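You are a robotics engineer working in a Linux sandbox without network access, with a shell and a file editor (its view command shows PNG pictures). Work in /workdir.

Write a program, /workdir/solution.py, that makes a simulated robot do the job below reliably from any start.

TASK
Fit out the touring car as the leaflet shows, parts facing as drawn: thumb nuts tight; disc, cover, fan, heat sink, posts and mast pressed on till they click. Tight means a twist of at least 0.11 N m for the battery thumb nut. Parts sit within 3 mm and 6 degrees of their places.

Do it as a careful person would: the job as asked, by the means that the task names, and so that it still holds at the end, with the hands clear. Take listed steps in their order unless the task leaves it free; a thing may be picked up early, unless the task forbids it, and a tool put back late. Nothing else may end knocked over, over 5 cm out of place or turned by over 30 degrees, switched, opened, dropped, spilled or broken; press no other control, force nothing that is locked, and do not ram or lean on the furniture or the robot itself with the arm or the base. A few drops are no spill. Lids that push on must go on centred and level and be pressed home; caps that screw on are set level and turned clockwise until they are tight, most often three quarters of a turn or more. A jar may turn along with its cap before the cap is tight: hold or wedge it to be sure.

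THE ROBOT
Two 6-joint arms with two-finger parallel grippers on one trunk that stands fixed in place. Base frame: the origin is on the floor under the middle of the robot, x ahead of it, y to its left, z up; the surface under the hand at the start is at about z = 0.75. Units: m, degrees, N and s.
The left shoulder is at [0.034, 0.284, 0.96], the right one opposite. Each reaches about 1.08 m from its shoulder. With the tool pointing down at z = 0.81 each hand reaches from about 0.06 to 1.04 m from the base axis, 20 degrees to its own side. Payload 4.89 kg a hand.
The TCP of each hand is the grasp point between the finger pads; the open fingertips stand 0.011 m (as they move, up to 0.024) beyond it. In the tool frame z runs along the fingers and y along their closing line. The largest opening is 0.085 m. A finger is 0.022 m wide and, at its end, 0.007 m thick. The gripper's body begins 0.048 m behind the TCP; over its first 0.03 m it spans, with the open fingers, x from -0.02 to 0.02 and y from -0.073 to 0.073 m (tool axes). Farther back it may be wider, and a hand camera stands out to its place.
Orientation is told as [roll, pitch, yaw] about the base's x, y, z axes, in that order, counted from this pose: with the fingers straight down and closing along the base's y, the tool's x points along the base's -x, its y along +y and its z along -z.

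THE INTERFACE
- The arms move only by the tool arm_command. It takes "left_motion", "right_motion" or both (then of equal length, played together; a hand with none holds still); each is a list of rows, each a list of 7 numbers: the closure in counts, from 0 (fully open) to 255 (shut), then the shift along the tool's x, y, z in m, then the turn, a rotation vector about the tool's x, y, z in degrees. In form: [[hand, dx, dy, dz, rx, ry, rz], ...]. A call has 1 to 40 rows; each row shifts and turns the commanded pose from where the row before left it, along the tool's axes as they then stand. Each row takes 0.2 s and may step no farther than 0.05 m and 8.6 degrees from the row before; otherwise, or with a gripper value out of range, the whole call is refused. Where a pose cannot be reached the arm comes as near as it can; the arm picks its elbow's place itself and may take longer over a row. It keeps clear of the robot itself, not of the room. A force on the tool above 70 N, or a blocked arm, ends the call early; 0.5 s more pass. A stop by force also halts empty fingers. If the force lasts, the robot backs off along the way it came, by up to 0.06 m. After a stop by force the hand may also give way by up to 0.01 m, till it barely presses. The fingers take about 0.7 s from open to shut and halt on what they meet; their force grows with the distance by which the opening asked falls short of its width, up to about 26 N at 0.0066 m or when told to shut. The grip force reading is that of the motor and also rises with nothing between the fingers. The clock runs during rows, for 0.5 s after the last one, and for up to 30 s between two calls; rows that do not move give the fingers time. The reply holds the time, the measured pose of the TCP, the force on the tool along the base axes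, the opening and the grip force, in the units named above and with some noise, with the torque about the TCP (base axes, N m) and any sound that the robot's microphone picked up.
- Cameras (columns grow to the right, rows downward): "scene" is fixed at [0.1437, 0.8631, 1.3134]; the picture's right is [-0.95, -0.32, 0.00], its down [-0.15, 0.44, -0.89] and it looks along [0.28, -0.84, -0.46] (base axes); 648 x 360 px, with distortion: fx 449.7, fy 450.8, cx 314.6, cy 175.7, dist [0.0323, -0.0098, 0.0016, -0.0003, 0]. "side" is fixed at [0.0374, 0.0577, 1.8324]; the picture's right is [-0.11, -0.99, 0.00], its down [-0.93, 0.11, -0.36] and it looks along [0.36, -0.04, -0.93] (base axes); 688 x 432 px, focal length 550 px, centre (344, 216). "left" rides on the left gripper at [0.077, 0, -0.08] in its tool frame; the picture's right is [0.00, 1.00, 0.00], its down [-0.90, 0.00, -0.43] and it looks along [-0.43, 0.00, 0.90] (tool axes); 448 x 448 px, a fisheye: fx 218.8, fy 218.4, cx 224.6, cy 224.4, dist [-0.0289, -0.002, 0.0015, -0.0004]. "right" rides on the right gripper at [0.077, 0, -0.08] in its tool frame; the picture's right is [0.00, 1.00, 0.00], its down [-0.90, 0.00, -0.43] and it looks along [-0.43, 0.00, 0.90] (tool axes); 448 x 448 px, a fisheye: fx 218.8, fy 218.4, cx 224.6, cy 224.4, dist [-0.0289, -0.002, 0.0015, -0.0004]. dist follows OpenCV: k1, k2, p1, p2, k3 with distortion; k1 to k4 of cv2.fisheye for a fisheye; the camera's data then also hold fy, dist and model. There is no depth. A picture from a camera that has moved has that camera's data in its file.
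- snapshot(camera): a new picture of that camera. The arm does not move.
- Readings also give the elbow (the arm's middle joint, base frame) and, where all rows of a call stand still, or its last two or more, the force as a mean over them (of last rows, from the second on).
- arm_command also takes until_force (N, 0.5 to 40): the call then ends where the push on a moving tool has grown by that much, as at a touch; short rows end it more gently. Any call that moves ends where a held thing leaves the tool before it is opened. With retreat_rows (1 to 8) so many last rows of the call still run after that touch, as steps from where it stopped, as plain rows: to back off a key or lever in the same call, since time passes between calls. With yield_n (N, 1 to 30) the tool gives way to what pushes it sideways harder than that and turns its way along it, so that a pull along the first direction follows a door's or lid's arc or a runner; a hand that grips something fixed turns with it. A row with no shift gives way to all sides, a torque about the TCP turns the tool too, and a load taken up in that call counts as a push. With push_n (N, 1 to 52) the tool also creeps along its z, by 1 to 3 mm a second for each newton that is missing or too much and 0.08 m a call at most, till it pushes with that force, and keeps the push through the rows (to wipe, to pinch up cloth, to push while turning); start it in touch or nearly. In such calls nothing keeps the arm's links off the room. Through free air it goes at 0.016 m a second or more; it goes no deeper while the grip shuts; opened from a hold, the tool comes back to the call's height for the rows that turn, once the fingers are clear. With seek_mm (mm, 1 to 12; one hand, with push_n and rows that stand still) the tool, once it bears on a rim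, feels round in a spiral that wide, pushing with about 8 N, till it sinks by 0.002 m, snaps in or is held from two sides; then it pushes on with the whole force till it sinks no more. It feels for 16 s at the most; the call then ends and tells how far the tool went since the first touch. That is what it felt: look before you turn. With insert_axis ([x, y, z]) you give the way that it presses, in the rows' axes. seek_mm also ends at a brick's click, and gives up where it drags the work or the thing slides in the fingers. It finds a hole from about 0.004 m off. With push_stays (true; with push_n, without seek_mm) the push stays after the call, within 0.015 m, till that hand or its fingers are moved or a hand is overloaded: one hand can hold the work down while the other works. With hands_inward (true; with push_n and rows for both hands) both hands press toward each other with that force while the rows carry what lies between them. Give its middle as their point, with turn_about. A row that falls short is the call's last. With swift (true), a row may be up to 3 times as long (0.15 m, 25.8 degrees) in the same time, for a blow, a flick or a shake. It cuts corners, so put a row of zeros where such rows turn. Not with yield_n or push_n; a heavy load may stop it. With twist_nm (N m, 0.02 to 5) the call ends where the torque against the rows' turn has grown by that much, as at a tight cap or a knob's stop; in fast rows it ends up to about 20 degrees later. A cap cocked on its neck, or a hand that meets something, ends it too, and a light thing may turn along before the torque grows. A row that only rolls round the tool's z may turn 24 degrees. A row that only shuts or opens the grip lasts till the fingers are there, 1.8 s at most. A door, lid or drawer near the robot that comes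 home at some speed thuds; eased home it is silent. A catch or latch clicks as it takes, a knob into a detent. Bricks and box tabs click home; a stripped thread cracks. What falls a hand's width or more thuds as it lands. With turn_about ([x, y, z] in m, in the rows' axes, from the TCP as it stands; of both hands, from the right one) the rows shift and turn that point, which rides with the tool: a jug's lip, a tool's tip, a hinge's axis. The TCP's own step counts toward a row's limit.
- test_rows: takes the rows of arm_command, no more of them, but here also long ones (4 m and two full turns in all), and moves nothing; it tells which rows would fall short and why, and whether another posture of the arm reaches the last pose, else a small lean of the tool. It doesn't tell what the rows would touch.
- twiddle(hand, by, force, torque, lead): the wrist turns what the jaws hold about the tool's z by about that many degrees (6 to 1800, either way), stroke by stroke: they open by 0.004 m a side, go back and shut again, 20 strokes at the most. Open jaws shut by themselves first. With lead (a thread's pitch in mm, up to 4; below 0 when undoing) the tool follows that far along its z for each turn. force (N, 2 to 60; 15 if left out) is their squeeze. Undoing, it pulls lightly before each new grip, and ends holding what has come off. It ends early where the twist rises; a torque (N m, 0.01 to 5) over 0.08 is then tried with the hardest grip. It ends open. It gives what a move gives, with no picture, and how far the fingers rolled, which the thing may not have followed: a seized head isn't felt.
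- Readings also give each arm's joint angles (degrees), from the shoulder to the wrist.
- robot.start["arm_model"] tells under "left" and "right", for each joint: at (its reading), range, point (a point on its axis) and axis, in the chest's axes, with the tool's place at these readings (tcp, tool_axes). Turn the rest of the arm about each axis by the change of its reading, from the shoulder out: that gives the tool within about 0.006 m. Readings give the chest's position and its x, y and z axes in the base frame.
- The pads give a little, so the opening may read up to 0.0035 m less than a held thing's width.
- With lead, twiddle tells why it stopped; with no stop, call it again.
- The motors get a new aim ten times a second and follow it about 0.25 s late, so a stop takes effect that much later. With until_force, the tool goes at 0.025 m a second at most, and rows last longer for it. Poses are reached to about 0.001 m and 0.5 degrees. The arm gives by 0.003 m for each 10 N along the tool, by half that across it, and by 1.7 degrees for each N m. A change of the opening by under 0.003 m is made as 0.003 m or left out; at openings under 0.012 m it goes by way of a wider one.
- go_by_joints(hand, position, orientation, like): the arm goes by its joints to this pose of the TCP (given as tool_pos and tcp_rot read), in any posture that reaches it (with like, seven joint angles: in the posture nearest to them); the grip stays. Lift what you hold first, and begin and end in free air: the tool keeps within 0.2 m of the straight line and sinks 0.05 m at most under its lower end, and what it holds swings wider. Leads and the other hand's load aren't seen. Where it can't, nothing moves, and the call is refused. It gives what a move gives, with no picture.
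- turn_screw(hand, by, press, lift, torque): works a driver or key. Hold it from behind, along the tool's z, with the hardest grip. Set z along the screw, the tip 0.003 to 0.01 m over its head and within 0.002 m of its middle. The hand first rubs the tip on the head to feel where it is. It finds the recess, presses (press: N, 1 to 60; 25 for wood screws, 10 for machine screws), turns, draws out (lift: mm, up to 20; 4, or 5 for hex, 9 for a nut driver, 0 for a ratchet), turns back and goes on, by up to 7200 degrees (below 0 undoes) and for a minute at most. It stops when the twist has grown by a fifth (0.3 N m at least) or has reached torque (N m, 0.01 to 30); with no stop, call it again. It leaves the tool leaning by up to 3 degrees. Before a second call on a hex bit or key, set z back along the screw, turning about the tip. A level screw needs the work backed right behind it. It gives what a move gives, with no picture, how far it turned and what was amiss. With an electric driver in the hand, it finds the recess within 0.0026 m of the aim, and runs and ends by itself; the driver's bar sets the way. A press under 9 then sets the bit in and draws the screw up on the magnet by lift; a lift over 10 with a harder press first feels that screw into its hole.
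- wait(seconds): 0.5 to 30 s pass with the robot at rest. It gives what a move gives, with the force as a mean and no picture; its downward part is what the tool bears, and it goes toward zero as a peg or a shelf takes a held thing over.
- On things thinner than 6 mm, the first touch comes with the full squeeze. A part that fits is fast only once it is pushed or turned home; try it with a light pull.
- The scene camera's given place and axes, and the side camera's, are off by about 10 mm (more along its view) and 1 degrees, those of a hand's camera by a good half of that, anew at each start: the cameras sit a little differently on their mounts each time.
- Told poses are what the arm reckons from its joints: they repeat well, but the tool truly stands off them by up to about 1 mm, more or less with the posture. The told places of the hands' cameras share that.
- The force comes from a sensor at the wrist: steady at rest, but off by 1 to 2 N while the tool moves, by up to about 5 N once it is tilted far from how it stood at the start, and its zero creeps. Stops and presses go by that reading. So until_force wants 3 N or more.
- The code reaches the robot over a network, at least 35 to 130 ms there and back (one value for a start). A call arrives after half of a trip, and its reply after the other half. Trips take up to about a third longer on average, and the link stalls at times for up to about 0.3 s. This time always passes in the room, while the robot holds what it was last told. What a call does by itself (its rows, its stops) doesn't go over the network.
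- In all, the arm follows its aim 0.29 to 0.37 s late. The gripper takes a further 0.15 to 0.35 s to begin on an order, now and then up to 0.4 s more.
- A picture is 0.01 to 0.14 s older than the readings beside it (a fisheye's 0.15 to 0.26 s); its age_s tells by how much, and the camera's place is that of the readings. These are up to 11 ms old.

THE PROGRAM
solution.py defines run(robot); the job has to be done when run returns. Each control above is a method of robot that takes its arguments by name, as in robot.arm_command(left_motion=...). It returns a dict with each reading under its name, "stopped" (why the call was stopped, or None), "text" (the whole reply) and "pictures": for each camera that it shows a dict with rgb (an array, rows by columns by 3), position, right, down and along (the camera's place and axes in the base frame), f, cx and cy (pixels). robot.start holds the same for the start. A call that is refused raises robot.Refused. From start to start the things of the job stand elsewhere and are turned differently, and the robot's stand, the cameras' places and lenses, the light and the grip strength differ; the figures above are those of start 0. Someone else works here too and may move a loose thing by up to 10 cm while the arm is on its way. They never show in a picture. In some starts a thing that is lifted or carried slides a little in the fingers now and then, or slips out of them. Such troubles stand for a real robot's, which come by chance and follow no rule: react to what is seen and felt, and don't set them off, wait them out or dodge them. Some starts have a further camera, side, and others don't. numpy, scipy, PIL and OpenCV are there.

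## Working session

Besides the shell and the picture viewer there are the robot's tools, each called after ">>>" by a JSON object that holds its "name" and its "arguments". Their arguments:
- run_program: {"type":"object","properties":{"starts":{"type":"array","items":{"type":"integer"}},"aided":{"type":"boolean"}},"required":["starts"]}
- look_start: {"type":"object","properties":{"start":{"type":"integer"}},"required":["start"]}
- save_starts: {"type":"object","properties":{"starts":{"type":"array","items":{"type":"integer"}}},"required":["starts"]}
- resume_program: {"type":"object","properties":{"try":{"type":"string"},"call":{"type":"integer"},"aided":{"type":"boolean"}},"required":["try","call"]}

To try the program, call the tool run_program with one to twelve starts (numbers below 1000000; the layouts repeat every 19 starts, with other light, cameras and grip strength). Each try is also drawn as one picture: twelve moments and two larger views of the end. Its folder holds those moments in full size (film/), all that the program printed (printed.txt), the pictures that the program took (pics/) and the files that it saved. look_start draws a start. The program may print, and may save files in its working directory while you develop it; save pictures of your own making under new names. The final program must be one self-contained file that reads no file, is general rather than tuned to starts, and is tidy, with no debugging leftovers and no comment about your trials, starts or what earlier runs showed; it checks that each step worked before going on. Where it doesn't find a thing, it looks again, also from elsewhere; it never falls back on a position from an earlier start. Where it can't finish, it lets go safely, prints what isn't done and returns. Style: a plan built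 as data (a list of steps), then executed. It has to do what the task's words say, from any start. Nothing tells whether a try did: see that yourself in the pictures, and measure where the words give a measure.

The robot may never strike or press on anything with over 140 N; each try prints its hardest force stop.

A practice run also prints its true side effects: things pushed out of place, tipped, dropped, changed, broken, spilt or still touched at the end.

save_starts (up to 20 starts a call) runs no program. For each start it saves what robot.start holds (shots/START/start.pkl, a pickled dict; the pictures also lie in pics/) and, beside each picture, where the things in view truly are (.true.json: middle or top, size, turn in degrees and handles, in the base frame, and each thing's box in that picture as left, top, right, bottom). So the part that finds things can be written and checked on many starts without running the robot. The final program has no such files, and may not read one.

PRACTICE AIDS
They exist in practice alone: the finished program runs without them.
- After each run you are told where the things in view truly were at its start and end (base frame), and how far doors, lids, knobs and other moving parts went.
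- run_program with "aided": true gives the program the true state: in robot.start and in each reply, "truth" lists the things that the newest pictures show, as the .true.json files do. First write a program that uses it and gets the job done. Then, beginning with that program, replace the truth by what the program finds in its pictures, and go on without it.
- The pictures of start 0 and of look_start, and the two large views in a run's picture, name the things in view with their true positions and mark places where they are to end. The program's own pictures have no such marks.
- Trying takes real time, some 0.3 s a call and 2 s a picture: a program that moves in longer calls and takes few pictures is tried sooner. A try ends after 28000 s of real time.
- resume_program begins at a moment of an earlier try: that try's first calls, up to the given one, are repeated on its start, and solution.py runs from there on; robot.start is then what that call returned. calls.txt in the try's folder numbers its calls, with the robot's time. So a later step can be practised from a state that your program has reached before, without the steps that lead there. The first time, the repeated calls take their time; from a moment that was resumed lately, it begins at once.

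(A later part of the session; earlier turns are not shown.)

```bash
cd /workdir && cat src/70_skills.py
```

```text
# ---------------------------------------------------------------------------------------------
# The plan
# ---------------------------------------------------------------------------------------------

@dataclass
class Joint:
    """How a part is fastened: how far above its seat it may stop before that, and the force that seeks it."""
    resting: float
    highest: float
    force: float


LAID, CLICKED, SCREWED = Joint(0, 2.3, 10), Joint(0, 2.4, 25), Joint(5.3, 6.8, 8)
CLICK_FORCE, NUT_TORQUE, NUT_PITCH = 34, 0.16, 0.8


@dataclass(eq=False)
class Step:
    """A part's seat, how far above that it meets the car and may be let go, and the kinds that lie under it."""
    kind: Kind
    place: tuple
    joint: Joint
    entry: float
    early: float = 0
    after: tuple = ()

    @property
    def seat(self):
        return shift(*self.place)

    def misfit(self, pose):
        """How far a pose is beside the seat, above it and turned from it."""
        offset, axis = pose[:3, 3] - self.place, self.kind.axis
        if axis is None or self.kind.lettering:
            angle = min(angle_between(pose @ like, SAME) for like in self.kind.fits)
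        else:
            angle = tilt_of(self.kind, pose)
        return length(offset[:2]), offset[2], angle

    def is_home(self, pose, leeway=1.0):
        beside, above, angle = np.divide(self.misfit(pose), leeway)
        return beside < 2.5 and abs(above) < 2.2 and angle < (4 if self.kind.lettering else 5.5)

    def is_engaged(self, pose):
        beside, above, angle = self.misfit(pose)
        return beside < 4 and -3 < above < self.joint.highest + self.early + 1 and angle < 12


PLAN = [
    Step(MOTOR, (-73, 32, 47), LAID, entry=11),
    Step(CONTROLLER, (-25, 36, 39.5), LAID, entry=6),
    Step(RECEIVER, (21, 36, 37), LAID, entry=7),
    Step(SERVO, (72, 36, 49.5), LAID, entry=12),
    Step(HEAT_SINK, (-73, 32, 64.3), CLICKED, entry=8, after=(MOTOR,)),
    Step(FAN, (-25, 36, 52.8), CLICKED, entry=4, after=(CONTROLLER,)),
    Step(COVER, (21, 36, 42.7), CLICKED, entry=9, after=(RECEIVER,)),
    Step(DISC, (81.8, 36, 69.7), CLICKED, entry=6, after=(SERVO,)),
    Step(FOAM, (191.6, 0, 38), LAID, entry=31, early=10),
    Step(TRANSPONDER, (85, -36, 35), LAID, entry=4),
    Step(BATTERY, (0, -33, 41.5), LAID, entry=7),
    Step(PLATE, (184, 0, 53.3), LAID, entry=13, early=4, after=(FOAM,)),
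    Step(STRAP, (0, -33, 60.3), LAID, entry=14, early=4, after=(BATTERY,)),
    Step(NUT, (60, -33, 62.7), SCREWED, entry=11, after=(STRAP,)),
    Step(NUT, (-60, -33, 62.7), SCREWED, entry=11, after=(STRAP,)),
    Step(MAST, (-87, -49, 71.8), CLICKED, entry=10),
    Step(POST, (184, 30, 73), CLICKED, entry=10, early=4, after=(PLATE,)),
    Step(POST, (184, -30, 73), CLICKED, entry=10, early=4, after=(PLATE,)),
    Step(POST, (-150, 28, 98.7), CLICKED, entry=10, early=4),
    Step(POST, (-150, -28, 98.7), CLICKED, entry=10, early=4),
]


# ---------------------------------------------------------------------------------------------
# Fitting one part
# ---------------------------------------------------------------------------------------------

MOST_ROUNDS, MOST_TROUBLES = 18, 7


class Fitter:
    """Takes one part to its seat: looks at it, does what its pose calls for, and looks again."""

    def __init__(self, cell, step, part):
        self.cell, self.step, self.part, self.snaps = cell, step, part, cell.snaps
        self.arm = self.planner = self.next_arm = None
        self.on_car = self.fast = self.tried_to_fasten = False
        self.moves = self.seatings = 0

    @property
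    def clicked(self):
        return self.step.joint is CLICKED and self.cell.snaps > self.snaps

    def fit(self):
        """Go on till the part is fitted, and tell whether it came to that."""
        troubles = 0
        for _ in range(MOST_ROUNDS):
            try:
                if self.clicked or self.advance():
                    return True
            except Exception as trouble:
                print(f"{self.part.kind.name}: {trouble}")
                note("  TROUBLE", trouble, "" if isinstance(trouble, Trouble) else traceback.format_exc()[-700:])
                self.get_clear()
                troubles += 1
                if troubles == MOST_TROUBLES:
                    break
        return self.clicked

    def advance(self):
        """Look at the part and do the next thing for it; tell whether it is fitted."""
        step, part = self.step, self.part
        self.find()
        note("  misfit %.1f %.1f %.1f" % step.misfit(part.pose), "fast" if self.fast else "")
        if step.is_home(part.pose, 1 + 0.15 * max(self.seatings - 1, 0)) and (self.fast or step.joint is LAID):
            return True
        if step.is_engaged(part.pose) and not self.tried_to_fasten and (step.joint is not LAID or step.early):
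            self.screw() if step.joint is SCREWED else self.press()
            self.tried_to_fasten = True
        else:
            self.move()
        return False

    def find(self):
        """Measure the part's pose, after a search if it is not where it was."""
        part = self.part
        for _ in range(3):
            if part.pose is not None:
                self.arm = self.next_arm or self.cell.nearest_arm(part.place)
                self.planner = self.cell.planners[self.arm]
                if self.cell.inspect(self.arm, part, self.on_car):
                    part.mirages.clear()
                    return
                part.mirages.append(part.place)
            self.on_car, self.next_arm = False, None
            self.cell.search(part)
        raise Trouble("it cannot be made out")

    def swap_arms(self, reason):
        """Leave the next try to the other arm."""
        self.next_arm = self.planner.other if self.planner.other in self.cell.sighted else None
        raise Trouble(reason)

    def move(self):
        """Carry the part to its seat, or to a place that is better to take it from."""
        arm, step, part = self.arm, self.step, self.part
        heights = step.joint.resting + np.linspace(0, step.early, 3 if step.early else 1)
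        grip = find_grip(self.planner, part, OnSeat(part.kind, step.seat, heights), self.moves)
        if grip is None:
            self.swap_arms(f"the {arm.side} hand has no room to grip it")
        note(f"  grip {self.arm.side} seats={grip.seats} c{grip.cost:.1f} {slant(grip.take[:3, 2]):.0f}/"
             f"{slant(grip.put[:3, 2]):.0f} w{grip.width:.0f}+{grip.opening - grip.width:.0f}/{grip.release - grip.width:.0f} to {show_pose(grip.goal)}")
        self.on_car, self.next_arm = False, None
        part.bad_grips.append(grip.take)
        up = self.take(grip)
        try:
            arm.follow([up], 10)
            self.insert(grip) if grip.seats else self.set_down(grip, grip.goal)
        except Trouble:
            if self.holds(grip):
                arm.feel(raised(arm.tool, 25), force=7)
                self.set_down(grip, grip.take @ inverse(grip.hold))
                self.let_go(grip.opening)
            else:
                part.pose = arm.tool @ inverse(grip.hold)
                part.pose[2, 3] = self.cell.scene.tops(part)(part.place) + 8
            raise
        part.bad_grips.pop()
        self.moves += 1
        self.let_go(grip.release)

    def holds(self, grip):
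        squash = 15 if self.part.kind is FOAM else 3.6
        return -squash < self.arm.opening - grip.width < 3 and self.arm.opening > 1

    def reach(self, tools, opening, standoff):
        """Bring the empty hand to where it can advance straight to the first of some poses that it can get to."""
        self.cell.set_opening(self.arm, opening)
        for tool in tools[:6]:
            try:
                way = self.planner.approach(tool, opening, standoff)
            except Trouble:
                continue
            self.arm.follow(way + [way[-1], tool @ shift(z=-standoff)])
            return tool
        return self.swap_arms(f"the {self.arm.side} hand cannot get to it")

    def back_off(self, distance=28):
        tool = self.arm.tool @ shift(z=-distance)
        self.arm.follow([tool, tool, raised(tool, 30)], 8)

    def let_go(self, opening):
        self.arm.set_opening(opening)
        self.back_off()

    def take(self, grip):
        """Grip the part and ease it free, gently enough to leave the car where it is; tell where to lift it to."""
        arm, step, part = self.arm, self.step, self.part
        self.reach([grip.take], grip.opening, standoff_for(part, grip))
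        left = arm.feel(grip.take, force=6)
        if left > 3:
            self.back_off()
            raise Trouble("the fingers met something on their way to it")
        arm.set_opening(0)
        note(f"  took: left {left:.1f} width {arm.opening:.1f}/{grip.width:.1f} {arm.read('contact_force')}")
        if not self.holds(grip):
            self.let_go(grip.opening)
            raise Trouble("the fingers did not close on it")
        x, _, z, _, angle, _ = twist_between(grip.take, arm.tool)
        correction = shift(x, 0, z) @ turn(Y, angle)
        grip.take, grip.hold = grip.take @ correction, grip.hold @ correction
        KEEP_HAND(self, grip, "A")
        (out, up), engaged = self.planner.way_out(part, arm.tool, arm.opening), step.is_engaged(part.pose)
        stuck = engaged and step.joint is not LAID and arm.feel(raised(arm.tool, 4), force=4, stride=0.5) > 2
        if stuck or arm.feel(out, force=7, stride=2.5) > 6 and self.holds(grip):
            self.on_car, self.tried_to_fasten = engaged, False
            self.fast |= stuck and step.joint is CLICKED and step.is_home(part.pose)
            self.let_go(grip.opening)
            raise Trouble("it did not come free")
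        self.fast = False
        return up

    def carry(self, grip, pose):
        """Bring the held part to a pose in free air."""
        arm = self.arm
        if self.holds(grip):
            arm.follow(self.planner.route(pose @ grip.hold, load=(self.part, grip.hold)))
        if not self.holds(grip):
            raise Trouble("it slipped out of the fingers")
        KEEP_HAND(self, grip, "B")

    def set_down(self, grip, pose):
        self.carry(grip, raised(pose, HOVER))
        left = self.arm.feel(pose @ grip.hold, force=3)
        note(f"  down: left {left:.1f}")
        self.part.pose = self.arm.tool @ inverse(grip.hold)

    def insert(self, grip):
        """Lower the held part into its seat by touch, and press it till it clicks if it is to."""
        arm, step, joint = self.arm, self.step, self.step.joint
        seat = placed(grip.goal, step.place)
        early = grip.goal[2, 3] - step.place[2] - joint.resting

        def height():
            return (arm.tool @ inverse(grip.hold))[2, 3] - step.place[2]

        def is_in():
            return self.clicked or self.holds(grip) and height() < joint.highest + early

        self.carry(grip, raised(seat, max(HOVER, step.entry + 20)))
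        for reach in (3, 6):
            arm.feel(raised(seat, step.entry + 4) @ grip.hold)
            arm.feel(raised(grip.put, -0.5 if early else -2), stride=2)
            note(f"  at {(arm.tool @ inverse(grip.hold))[:3, 3] - step.place}")
            if self.holds(grip) and not is_in():
                arm.push(joint.force, seek_mm=reach)
                note(f"  at {(arm.tool @ inverse(grip.hold))[:3, 3] - step.place}")
            if is_in():
                break
            arm.feel(raised(arm.tool, max(step.entry + 8 - height(), 4)), force=7, stride=2)
            if not self.holds(grip):
                raise Trouble("it slipped out of the fingers")
        else:
            raise Trouble("it did not go in")
        if joint is CLICKED and not early and not self.clicked:
            arm.push(joint.force + 3)
        if early and not self.clicked and height() < early - 2:
            arm.feel(raised(arm.tool, early - height()))
        self.part.pose = raised(seat, joint.resting)
        self.on_car, self.next_arm, self.tried_to_fasten = True, arm, False
        self.seatings += 1

    def press(self):
        """Press the part home with the shut fingertips."""
        arm, step, part = self.arm, self.step, self.part
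        tool = self.reach(presses(self.planner, part, max(step.misfit(part.pose)[1], 0) + 1), 0, 10)
        if arm.feel(raised(tool, -step.early - 4), stride=2) > 1.5:
            arm.push(CLICK_FORCE if step.joint is CLICKED else 6)
        note(f"  pressed {(arm.tool - tool)[:3, 3]}")
        part.pose, self.on_car = placed(part.pose, step.place), True
        self.back_off(12)

    def screw(self):
        """Turn a nut that sits on its stud till it is tight."""
        arm, step, part = self.arm, self.step, self.part
        tip = np.array([*step.place[:2], max(part.place[2], step.place[2]) - 3 + fingertip(16)])
        postures = [(tool, self.planner.joints(tool)) for tool in (hand_pose(tip, spin) for spin in range(0, 360, 15))]
        postures = sorted((entry for entry in postures if entry[1] is not None), key=lambda entry: abs(entry[1][-1] + 80))
        tool = self.reach([tool for tool, _ in postures], 24, 20)
        if arm.feel(tool) < 3:
            for _ in range(4):
                stopped = arm.twiddle(1080, NUT_TORQUE, NUT_PITCH)
                note(f"  twiddled {(arm.tool - tool)[:3, 3]} {stopped}")
                if stopped or arm.tool[2, 3] - fingertip(16) < step.place[2] - 5.5:
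                    self.fast = "torque asked for" in str(stopped)
                    break
        if self.fast:
            part.pose, self.on_car = placed(part.pose, step.place), True
        self.let_go(24)

    def get_clear(self):
        """Set down what the hand may hold, and lift it off the work."""
        arm = self.arm
        if arm and arm not in self.cell.parked:
            with suppress(Trouble):
                if arm.counts == counts_for(0) and arm.opening > 1:
                    arm.feel(raised(arm.tool, -150), force=3)
                    self.let_go(min(max(arm.opening + 8, LEAST_OPENING), WIDE_OPEN))
                arm.feel(raised(arm.tool, max(120 - arm.tool[2, 3], 5)), force=7)


def run(robot):
    scene = Scene([Part(step.kind) for step in PLAN])
    cell, to_do = Cell(robot, scene), list(PLAN)
    try:
        cell.get_bearings()
        note("missing", [part.kind.name for part in scene.parts if part.pose is None])
        for step in PLAN:
            if any(other.kind in step.after for other in to_do):
                continue
            note(step.kind.name)
            part = min((part for part in scene.parts if part.kind is step.kind and not part.fitted),
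                       key=lambda part: np.inf if part.pose is None else length(part.place - step.place))
            if Fitter(cell, step, part).fit():
                part.fitted = True
                to_do.remove(step)
    except Exception as trouble:
        print(trouble)
    for arm in cell.arms:
        with suppress(Trouble):
            cell.park(arm)
    for step in to_do:
        print(f"not done: the {step.kind.name} at x = {step.place[0]}, y = {step.place[1]} mm on the car")
    if not to_do:
        print("all parts are fitted")
```

```bash
cd /workdir && cat src/10_geometry.py src/20_models.py
```

```text
"""Fit out the touring car as its leaflet shows.

Every part, the car and the hand are modelled as unions of convex prisms. The hand cameras find
the models in the room, a planner picks grips that clear the surroundings, and each part is
seated by touch and then checked by eye. Lengths are in millimetres, angles in degrees and poses
are 4 x 4 matrices.
"""
from contextlib import suppress
from dataclasses import dataclass, field
from functools import cached_property, lru_cache
from itertools import islice, product

import cv2
import numpy as np
from scipy.ndimage import gaussian_filter
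from scipy.spatial.transform import Rotation

cv2.setNumThreads(1)

# ---------------------------------------------------------------------------------------------
# Poses and solids
# ---------------------------------------------------------------------------------------------

X, Y, Z = np.eye(3)
SAME = np.eye(4)


def pose_of(rotation, position):
    pose = np.eye(4)
    pose[:3, :3], pose[:3, 3] = rotation, position
    return pose


def shift(x=0.0, y=0.0, z=0.0):
    return pose_of(np.eye(3), (x, y, z))


def turn(axis, degrees=1.0):
    return pose_of(cv2.Rodrigues(np.radians(degrees) * np.asarray(axis, float))[0], 0)


def inverse(pose):
    return pose_of(pose[:3, :3].T, -pose[:3, 3] @ pose[:3, :3])


def moved(pose, points):
    return points @ pose[:3, :3].T + pose[:3, 3]


def placed(pose, position):
    return pose_of(pose[:3, :3], position)


def rotation_vector(pose):
    return Rotation.from_matrix(pose[:3, :3]).as_rotvec(degrees=True)


def angle_between(a, b):
    cosine = ((a[:3, :3] * b[:3, :3]).sum() - 1) / 2
    return float(np.degrees(np.arccos(np.clip(cosine, -1, 1))))


def length(vectors):
    return np.sqrt(np.einsum("...i,...i->...", vectors, vectors))


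def unit(vectors):
    return vectors / (length(vectors)[..., None] + 1e-12)


def spread(count):
    """The middles of so many equal pieces of the range from 0 to 1."""
    count = max(1, int(round(count)))
    return (np.arange(count) + 0.5) / count


@dataclass
class Prism:
    """A convex, anticlockwise outline drawn out along the z axis of a frame."""
    paint: str
    outline: np.ndarray
    span: tuple
    frame: np.ndarray

    @cached_property
    def corners(self):
        rings = [np.c_[self.outline, np.full(len(self.outline), z)] for z in self.span]
        return moved(self.frame, np.array(rings))

    @cached_property
    def normals(self):
        sides = unit(np.roll(self.outline, -1, 0) - self.outline)
        local = np.vstack([np.c_[sides[:, 1], -sides[:, 0], 0 * sides[:, 0]], -Z, Z])
        return local @ self.frame[:3, :3].T

    @cached_property
    def offsets(self):
        low, high = self.corners
        return (self.normals * np.vstack([low, low[0], high[0]])).sum(1)

    def edges(self):
        """Each edge as its two ends and the normals of its two faces."""
        (low, high), normals, count = self.corners, self.normals, len(self.outline)
        for i in range(count):
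            yield low[i], high[i], normals[i], normals[(i - 1) % count]
            yield low[i], low[(i + 1) % count], normals[i], normals[-2]
            yield high[i], high[(i + 1) % count], normals[i], normals[-1]

    def skin(self, step):
        """Points on the faces about a step apart, as rows of place, normal and area."""
        (low, high), rows = self.corners, []
        rise = high[0] - low[0]
        for a, b, normal in zip(low, np.roll(low, -1, 0), self.normals):
            shares = list(product(spread(length(b - a) / step), spread(length(rise) / step)))
            area = length(b - a) * length(rise) / len(shares)
            rows += [[*(a + u * (b - a) + v * rise), *normal, area] for u, v in shares]
        least, size = self.outline.min(0), np.ptp(self.outline, axis=0)
        grid = least + size * np.array(list(product(*map(spread, size / step))))
        area = size.prod() / len(grid)
        for z, normal in zip(self.span, self.normals[-2:]):
            points = moved(self.frame, np.c_[grid, np.full(len(grid), z)])
            inside = (points @ self.normals[:-2].T <= self.offsets[:-2] + 1e-6).all(1)
            rows += [[*point, *normal, area] for point in points[inside]]
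        return np.array(rows)


def extent(size):
    """A pair of bounds as it stands, or a size centred on zero."""
    return tuple(sorted(size)) if np.ndim(size) else (-size / 2, size / 2)


def slab(paint, outline, z, frame=SAME):
    return Prism(paint, np.array(outline, float), extent(z), frame)


def box(paint, x, y, z, frame=SAME):
    (x0, x1), (y0, y1) = extent(x), extent(y)
    return slab(paint, [(x0, y0), (x1, y0), (x1, y1), (x0, y1)], z, frame)


def arc(x, y, radius, start, end, count):
    angles = np.radians(start + (end - start) * spread(count))
    radius *= 1 + np.radians((end - start) / count) ** 2 / 12
    return list(np.c_[x + radius * np.cos(angles), y + radius * np.sin(angles)])


def rod(paint, diameter, z, frame=SAME):
    return slab(paint, arc(0, 0, diameter / 2, 0, 360, 12 if diameter < 10 else 20), z, frame)


class Solid:
    """A union of prisms, with what is needed to draw it, fit it and keep clear of it."""

    def __init__(self, prisms, step=1.5):
        self.prisms, self.step = prisms, step
        self.normals = np.vstack([p.normals for p in prisms])
        self.offsets = np.concatenate([p.offsets for p in prisms])
        self.sizes = np.array([len(p.offsets) for p in prisms])
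        self.paints = np.array([p.paint for p in prisms])
        corners = [p.corners.reshape(-1, 3) for p in prisms]
        self.middles = np.array([c.mean(0) for c in corners])
        self.radii = np.array([length(c - c.mean(0)).max() for c in corners])
        self.corners = np.vstack(corners)
        self.radius = length(self.corners).max()

    def clearance(self, points):
        """How far the points are outside the solid, at least; below zero inside."""
        gaps = points @ self.normals.T - self.offsets
        return np.maximum.reduceat(gaps, np.cumsum(self.sizes) - self.sizes, -1).min(-1)

    def cast(self, origin, rays):
        """Where unit rays from one origin first meet the solid: distance, prism and normal."""
        count = len(rays)
        axis, towards = unit(rays.sum(0)), self.middles - origin
        cone = np.arccos(np.clip((rays @ axis).min(initial=1), -1, 1))
        widths = np.arcsin(np.minimum(self.radii / length(towards), 1))
        near = np.arccos(np.clip(unit(towards) @ axis, -1, 1)) < cone + widths
        near |= length(towards) < self.radii
        if not count or not near.any():
            return np.full(count, np.inf), np.zeros(count, int), np.zeros((count, 3))
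        faces, sizes = np.repeat(near, self.sizes), self.sizes[near]
        normals, starts = self.normals[faces], np.cumsum(sizes) - sizes
        slopes = (normals @ rays.T + 1e-9).astype(np.float32)
        depths = (self.offsets[faces] - normals @ origin).astype(np.float32)[:, None] / slopes
        entries = np.where(slopes < 0, depths, -np.inf)
        enter = np.maximum.reduceat(entries, starts)
        leave = np.minimum.reduceat(np.where(slopes > 0, depths, np.inf), starts)
        enter[(enter > leave) | (enter < 0)] = np.inf
        distance = enter.min(0)
        return distance, np.flatnonzero(near)[enter.argmin(0)], normals[(entries == distance).argmax(0)]

    @cached_property
    def edges(self):
        """Points on the edges, as rows of place, direction and the normals of both faces."""
        rows = np.array([[*(a + share * (b - a)), *unit(b - a), *first, *second]
                         for prism in self.prisms for a, b, first, second in prism.edges()
                         if length(b - a) > 0.6 for share in spread(length(b - a) / self.step)])
        return rows[self.outermost(rows[:, :3], -0.3)]

    def outermost(self, points, least):
        pieces = np.array_split(points, 1 + len(points) // 1000)
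        return np.concatenate([self.clearance(piece) > least for piece in pieces])

    @lru_cache(maxsize=None)
    def skin(self, step):
        """The outer surface, as rows of place, normal and area, and the paint of each row."""
        pieces = [prism.skin(step) for prism in self.prisms]
        rows, paints = np.vstack(pieces), np.repeat(self.paints, [len(p) for p in pieces])
        outer = self.outermost(rows[:, :3] + 0.02 * rows[:, 3:6], 0) & (rows[:, 6] > 0.05 * step ** 2)
        return rows[outer], paints[outer]

    @cached_property
    def cloud(self):
        return np.vstack([self.edges[:, :3], self.skin(self.step)[0][:, :3]])


# ---------------------------------------------------------------------------------------------
# The parts, each in a frame that is level and faces forward when the part is seated
# ---------------------------------------------------------------------------------------------

ALONG_X, ALONG_Y = turn(Y, 90), turn(X, -90)
TWO_WAYS = [SAME, turn(Z, 180)]
FOUR_WAYS = [turn(Z, angle) for angle in range(0, 360, 90)]
ANY_WAY = [turn(Z, angle) for angle in range(0, 360, 15)]
EITHER_FACE = [SAME, turn(X, 180)]


@dataclass
class Handle:
    """Two opposite patches for the pads, a width apart along the y axis of a frame."""
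    frame: np.ndarray
    width: float
    size: tuple
    round: bool = False

    @cached_property
    def points(self):
        wide, high = self.size
        x, z = np.meshgrid((spread(min(wide / 2, 16)) - 0.5) * wide, (spread(min(high / 1.5, 16)) - 0.5) * high)
        return moved(self.frame, np.c_[x.ravel(), 0 * x.ravel(), z.ravel()])


def flats(x, y, z, axes="xyz"):
    """The handles of a box, closed on along the named axes."""
    bounds = np.array([extent(x), extent(y), extent(z)], float)
    sizes, centre = np.ptp(bounds, axis=1), shift(*bounds.mean(1))
    frames = {"x": (turn(Z, 90), [1, 0, 2]), "y": (SAME, [0, 1, 2]), "z": (turn(X, 90), [0, 2, 1])}
    return [Handle(centre @ frame, sizes[b], (sizes[a], sizes[c])) for frame, (a, b, c) in map(frames.get, axes)]


def rounds(diameter, z, frame=SAME):
    """The handles of a cylinder, closed on across its axis."""
    low, high = extent(z)
    return [Handle(frame @ shift(z=(low + high) / 2) @ spin, diameter, (0, high - low), True)
            for spin in ANY_WAY[:12]]


def face(z):
    """The thin span of something printed on a face at this height."""
    return z, z + np.sign(z) * 0.05


def stadium(paint, width, span, z, frame=SAME):
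    centre = (span - width) / 2
    return slab(paint, arc(0, centre, width / 2, 0, 180, 8) + arc(0, -centre, width / 2, 180, 360, 8), z, frame)


def rim(paint, x, y, wall, z, frame=SAME):
    """Four walls round an opening of x by y."""
    return ([box(paint, (side * x / 2, side * (x / 2 + wall)), y + 2 * wall, z, frame) for side in (1, -1)]
            + [box(paint, x, (side * y / 2, side * (y / 2 + wall)), z, frame) for side in (1, -1)])


@dataclass(eq=False)
class Kind:
    """A kind of part: its shape, the paints that give it away, the turns that keep its shape, and its handles."""
    name: str
    prisms: list
    marks: tuple
    turns: list
    handles: list
    lettering: tuple = ()

    @cached_property
    def solid(self):
        return Solid(self.prisms)

    @cached_property
    def axis(self):
        """The axis of a round part."""
        return unit(rotation_vector(self.turns[2])) if len(self.turns) >= len(ANY_WAY) else None

    @property
    def fits(self):
        """The turns in which the part may be fitted: lettering round it has to face up."""
        return [SAME] if self.lettering else self.turns


MOTOR = Kind(
    "motor",
    [rod("ivory", 34.5, (17.5, 25), ALONG_Y), rod("steel", 36, (8.5, 17.5), ALONG_Y),
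     rod("teal", 36, (-17.3, 8.5), ALONG_Y), rod("steel", 36, (-25, -17.3), ALONG_Y),
     rod("steel", 3, (-29.5, -25), ALONG_Y), rod("brass", 10.5, (-35, -29.5), ALONG_Y)],
    ("teal",), [turn(Y, angle) for angle in range(0, 360, 15)],
    rounds(36, (-25, 17), ALONG_Y) + flats(12, (-35, 25), 12, "y"), lettering=((-68, -60), (-51, -33), (-23, 71)))
CONTROLLER = Kind(
    "speed controller",
    [box("yellow", 34, 32, (-10.5, 4.3)), box("black", 32, 30.5, (4.3, 7.5))]
    + rim("black", 26.4, 26.4, 2.4, (7.5, 10.5)),
    ("yellow",), TWO_WAYS, flats(34, 32, (-10.5, 4.3), "xy") + flats(32, 30, 21, "z"))
RECEIVER = Kind(
    "receiver",
    [box("cream", 30, 22, 16), box("green", 25, 17.5, face(8))],
    ("green", "cream"), TWO_WAYS, flats(30, 22, 16))
SERVO = Kind(
    "servo",
    [box("black", 40, 20, (-20.5, -12.5)), box("ruby", 40, 20, (-12.5, 4.3)), box("black", 40, 20, (4.3, 12.3)),
     rod("black", 15.5, (12.3, 15.3), shift(9.8)), rod("brass", 5, (15.3, 20.5), shift(9.8))],
    ("ruby",), [SAME], flats(40, 20, (-20.5, 12.3), "xy"))
HEAT_SINK = Kind(
    "heat sink",
    [box("purple", 6.2, 26, (18.4, 20.8), shift(z=-17) @ turn(Y, angle)) for angle in (-51, -34, -17, 0, 17, 34, 51)]
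    + [box("purple", 1.4, 26, (np.sqrt(20 ** 2 - x ** 2) - 17, 8), shift(x)) for x in range(-14, 15, 4)]
    + [box("purple", (side * 16.2, side * 18.5), 26, (-7.8, 8)) for side in (1, -1)],
    ("purple",), TWO_WAYS, flats(37, 26, 16, "x") + flats(37, 26, (-2, 8), "y"))
FAN = Kind(
    "fan",
    [box("black", 25, 25, 11), rod("amber", 22, face(5.5)), rod("black", 9.6, face(5.55))],
    ("amber", "black"), FOUR_WAYS, flats(25, 25, 11))
COVER = Kind(
    "cover",
    [box("blue", 37, 29, (4, 6.5))] + rim("blue", 31.4, 23.4, 2.8, (-6.5, 4)),
    ("blue",), TWO_WAYS, flats(37, 29, 13))
DISC = Kind(
    "disc",
    [rod("white", 20, 9), rod("shade", 6, face(-4.5))],
    ("white",), ANY_WAY, rounds(20, 9) + flats(15, 15, 9, "z"))
FOAM = Kind(
    "foam bumper",
    [slab("foam", [(18, -25), (18, 25)] + arc(-5.6, 53.3, 12.6, 25, 180, 5) + arc(-5.6, -53.3, 12.6, 180, 335, 5),
          18)]
    + [rod("shade", 7, face(z), shift(-7.6, y)) for y in (30, -30) for z in (9, -9)],
    ("foam",), EITHER_FACE, flats(36, 50, 18, "xz"))
TRANSPONDER = Kind(
    "transponder",
    [box("coral", 17, 24, 12), box("white", 14, 14, face(6))],
    ("coral",), TWO_WAYS, flats(17, 24, 12))
BATTERY = Kind(
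    "battery",
    [box("black", 96, 47, 25), box("teal", 80, 38, face(12.5)), box("white", (3.8, 37.3), 31, face(12.55))],
    ("teal",), [SAME], flats(96, 47, 25, "yz"))
PLATE = Kind(
    "bumper plate",
    [stadium("orange", 18, 78, (-6, -3.2)), box("orange", 6.6, 27, (-3.2, 6))]
    + [rod("shade", 7.3, (-6.05, -3.15), shift(0, y)) for y in (30, -30)],
    ("orange",), TWO_WAYS,
    flats(6.6, 27, (-3.2, 6), "xy") + flats(18, 60, (-6, -3.2), "x")
    + flats(18, (15, 39), (-6, -3.2), "z") + flats(18, (-39, -15), (-6, -3.2), "z"))
STRAP = Kind(
    "strap",
    [stadium("red", 18, 138, (-6, -3.2), turn(Z, 90)), box("red", 55.5, 7, (-3.2, 6))]
    + [rod("shade", 5.5, (-6.05, -3.15), shift(x)) for x in (60, -60)],
    ("red",), TWO_WAYS,
    flats(55.5, 7, (-3.2, 6), "yx") + flats(120, 18, (-6, -3.2), "y")
    + flats((29, 55), 18, (-6, -3.2), "z") + flats((-55, -29), 18, (-6, -3.2), "z"))
MAST = Kind(
    "mast",
    [rod("black", 11.5, (-42.5, -27)), rod("green", 3, (-27, 35.5)), rod("black", 4.6, (35.5, 42.5))],
    ("green",), ANY_WAY, rounds(11.5, (-42.5, -27)) + rounds(3.4, (-27, -12)))
NUT = Kind(
    "thumb nut",
    [rod("brass", 16, 11), rod("shade", 5, 11.1)],
    ("brass",), [spin @ flip for spin in ANY_WAY for flip in EITHER_FACE], rounds(16, 11) + flats(12, 12, 11, "z"))
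POST = Kind(
    "post",
    [rod("white", 13, (-23, -8)), rod("white", 7, (-8, 23)), rod("white", 14, (10.3, 12.4)),
     rod("shade", 7.5, face(-23))],
    ("white",), ANY_WAY, rounds(13, (-23, -8)) + rounds(7, (12.4, 23)) + flats(8, 8, 46, "z"))


# ---------------------------------------------------------------------------------------------
# The car and its bench, in the car's frame: x forward, y left, z up from the board it stands on
# ---------------------------------------------------------------------------------------------

TABLE_TOP, DECK_TOP, WALL_X = -16.0, 29.0, -660.0
BOARD = (-399, 399), (-106, 202)
MAT = (-115, 335), (-276, 223)
TABLE = (-660, 660), (-600, 263)
BAYS = [(85, -36, 17, 24, 33), (0, -33, 96, 47, 36), (72, 36, 40, 20, 41), (21, 36, 30, 22, 36),
        (-25, 36, 34, 32, 35), (-73, 32, 36, 50, 40)]
BAY_PLAY, BAY_WALL = 1.4, 3.0


def mirrored(half):
    """A whole outline from its left half."""
    return half + [(x, -y) for x, y in half[::-1]]


def car_prisms():
    prisms = [box("stand", 174, 126, (0, DECK_TOP)), box("stand", (-156, 190), 30, (0, 26)),
              box("stand", (170, 190), 66, (0, 26)),
              box("dark", 200, 116, (26, DECK_TOP)), box("dark", (-156, 170), 46, (26, DECK_TOP)),
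              slab("dark", mirrored([(196, 42), (192, 51), (182, 52), (167, 38)]), (26, DECK_TOP)),
              box("dark", (-158, -139), 72, (72, 75.5)),
              rod("blue", 5, 220, shift(0, 3, 34.3) @ ALONG_X), rod("steel", 4.5, (DECK_TOP, 38.8), shift(-87, -49))]
    for x, y, long, wide, top in BAYS:
        prisms += rim("steel", long + BAY_PLAY, wide + BAY_PLAY, BAY_WALL, (DECK_TOP, top), shift(x, y))
    for side in (1, -1):
        prisms += [rod("steel", 6.4, (DECK_TOP, 60), shift(184, side * 30)),
                   rod("steel", 6.4, (75.5, 85.2), shift(-150, side * 28)),
                   rod("blue", 8.5, (DECK_TOP, 54), shift(side * 60, -33)),
                   rod("steel", 4.5, (54, 68), shift(side * 60, -33)),
                   box("dark", (side * 110, side * 145), 36, (DECK_TOP, 64)),
                   box("dark", (side * 134, side * 139), 76, (64, 89.3)),
                   slab("dark", mirrored([(147, 20), (135, 69), (108, 69)]), (26, 38), turn(Z, 90 - 90 * side)),
                   box("dark", (side * 120, side * 138), 138, (38, 67))]
        for end in (1, -1):
            prisms += [box("stand", (end * 99, end * 106), (side * 26, side * 44), (0, DECK_TOP)),
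                       rod("dark", 63, (side * 69, side * 93), shift(end * 128, 0, 50.3) @ ALONG_Y),
                       rod("dark", 15, 54, shift(end * 124, side * 42, 62) @ turn((side * 20, -end * 14, 0)))]
    return prisms


CAR = Solid(car_prisms(), step=2)
FIXTURES = Solid(rim("cream", 37.4, 51.4, BAY_WALL, (0, 6), shift(-254, -51))
                 + [rod("cream", 6, (0, 5), shift(x, y)) for x in (265, 345) for y in (123, 173)])
BIN = Solid([box("white", (420, 690), (-355, 11), (TABLE_TOP, 80)), box("teal", (445, 670), (-335, -10), (80, 110))],
            step=6)
LEAFLET = Solid([box("white", 420, (0, 297), (-3, 0), shift(z=1) @ turn(Z, 180) @ turn(X, 61)),
                 box("white", 420, (-194, -4), (-3, 0))], step=6)
BOARD_TOP = Solid([box("board", *BOARD, (-0.1, 0))], step=6)
BAY_TOPS = Solid(
    [box(paint, long + BAY_PLAY + grow, wide + BAY_PLAY + grow, (top - 0.1, top + lift), shift(x, y))
     for x, y, long, wide, top in BAYS for paint, grow, lift in (("steel", 2 * BAY_WALL, 0), ("dark", 0, 0.02))],
    step=3)
WHEELS = Solid([prism for prism in CAR.prisms if prism.corners[..., 2].max() > 62])


def within(points, bounds, margin=0.0):
    (x0, x1), (y0, y1) = bounds
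    x, y = points[..., 0], points[..., 1]
    return (x > x0 + margin) & (x < x1 - margin) & (y > y0 + margin) & (y < y1 - margin)


def ground(points):
    """The height of the board or the table under these points."""
    return np.where(within(points, BOARD), 0.0, TABLE_TOP)


# ---------------------------------------------------------------------------------------------
# The hand, in its tool frame
# ---------------------------------------------------------------------------------------------

WIDE_OPEN, PAD_WIDTH, PAD_LENGTH = 85.0, 22.0, 37.5


def counts_for(opening):
    return float(np.interp(opening, [0, 13.2, 28.2, 52.3, 85.1], [255, 215, 170, 100, 0]))


def fingertip(opening):
    """How far the fingertips stand beyond the grasp point at this opening."""
    return np.sqrt(57.5 ** 2 - (opening / 2 - 5.7) ** 2) - 33.2


def hand_blocks(narrow, wide):
    """The hand between two openings as blocks that run back from a front.

    Each row holds the bounds in x, the bounds in the distance from the middle along y, the front
    along z, and the room that the block needs beyond the usual margin.
    """
    inner, outer, tip = narrow / 2, wide / 2, fingertip(narrow)
    return np.array([(-11, 11, inner, outer + 7, tip, 0),
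                     (-7.5, 7.5, inner, outer + 13.6, tip - 4, 0),
                     (-18, 18, inner + 1, outer + 24, tip - 37, 0),
                     (-15, 15, inner + 1, outer + 34, tip - 44, 0),
                     (-15, 15, inner + 1, min(outer + 39, 74), tip - 55, 0.5),
                     (-20, 20, 0, max(outer + 33, 64), -48, 1.5),
                     (-40, 40, 0, 45, -78, 4),
                     (-52, 52, 0, 52, -135, 6),
                     (0, 100, 0, 22, -62, 5)])


@lru_cache(maxsize=None)
def finger_pads(opening):
    tip = fingertip(opening)
    outline = arc(6.2, tip - 4.5, 4.5, 0, 90, 4) + arc(-6.8, tip - 4.5, 4.5, 90, 180, 4)
    outline += [(-11.3, tip - PAD_LENGTH), (10.7, tip - PAD_LENGTH)]
    return Solid([slab("dark", outline, (side * (opening / 2 + 0.15), side * (opening / 2 + 6.8)), turn(X, 90))
                  for side in (1, -1)])


@lru_cache(maxsize=None)
def hand_solid(opening):
    """What of the hand can stand in its camera's way."""
    return Solid([box("dark", (x0 - 0.5, x1 + 0.5), (side * near, side * (far + 0.5)), (-110, front + 0.5))
                  for x0, x1, near, far, front, _ in hand_blocks(opening, opening)[:7] for side in (1, -1)])
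```

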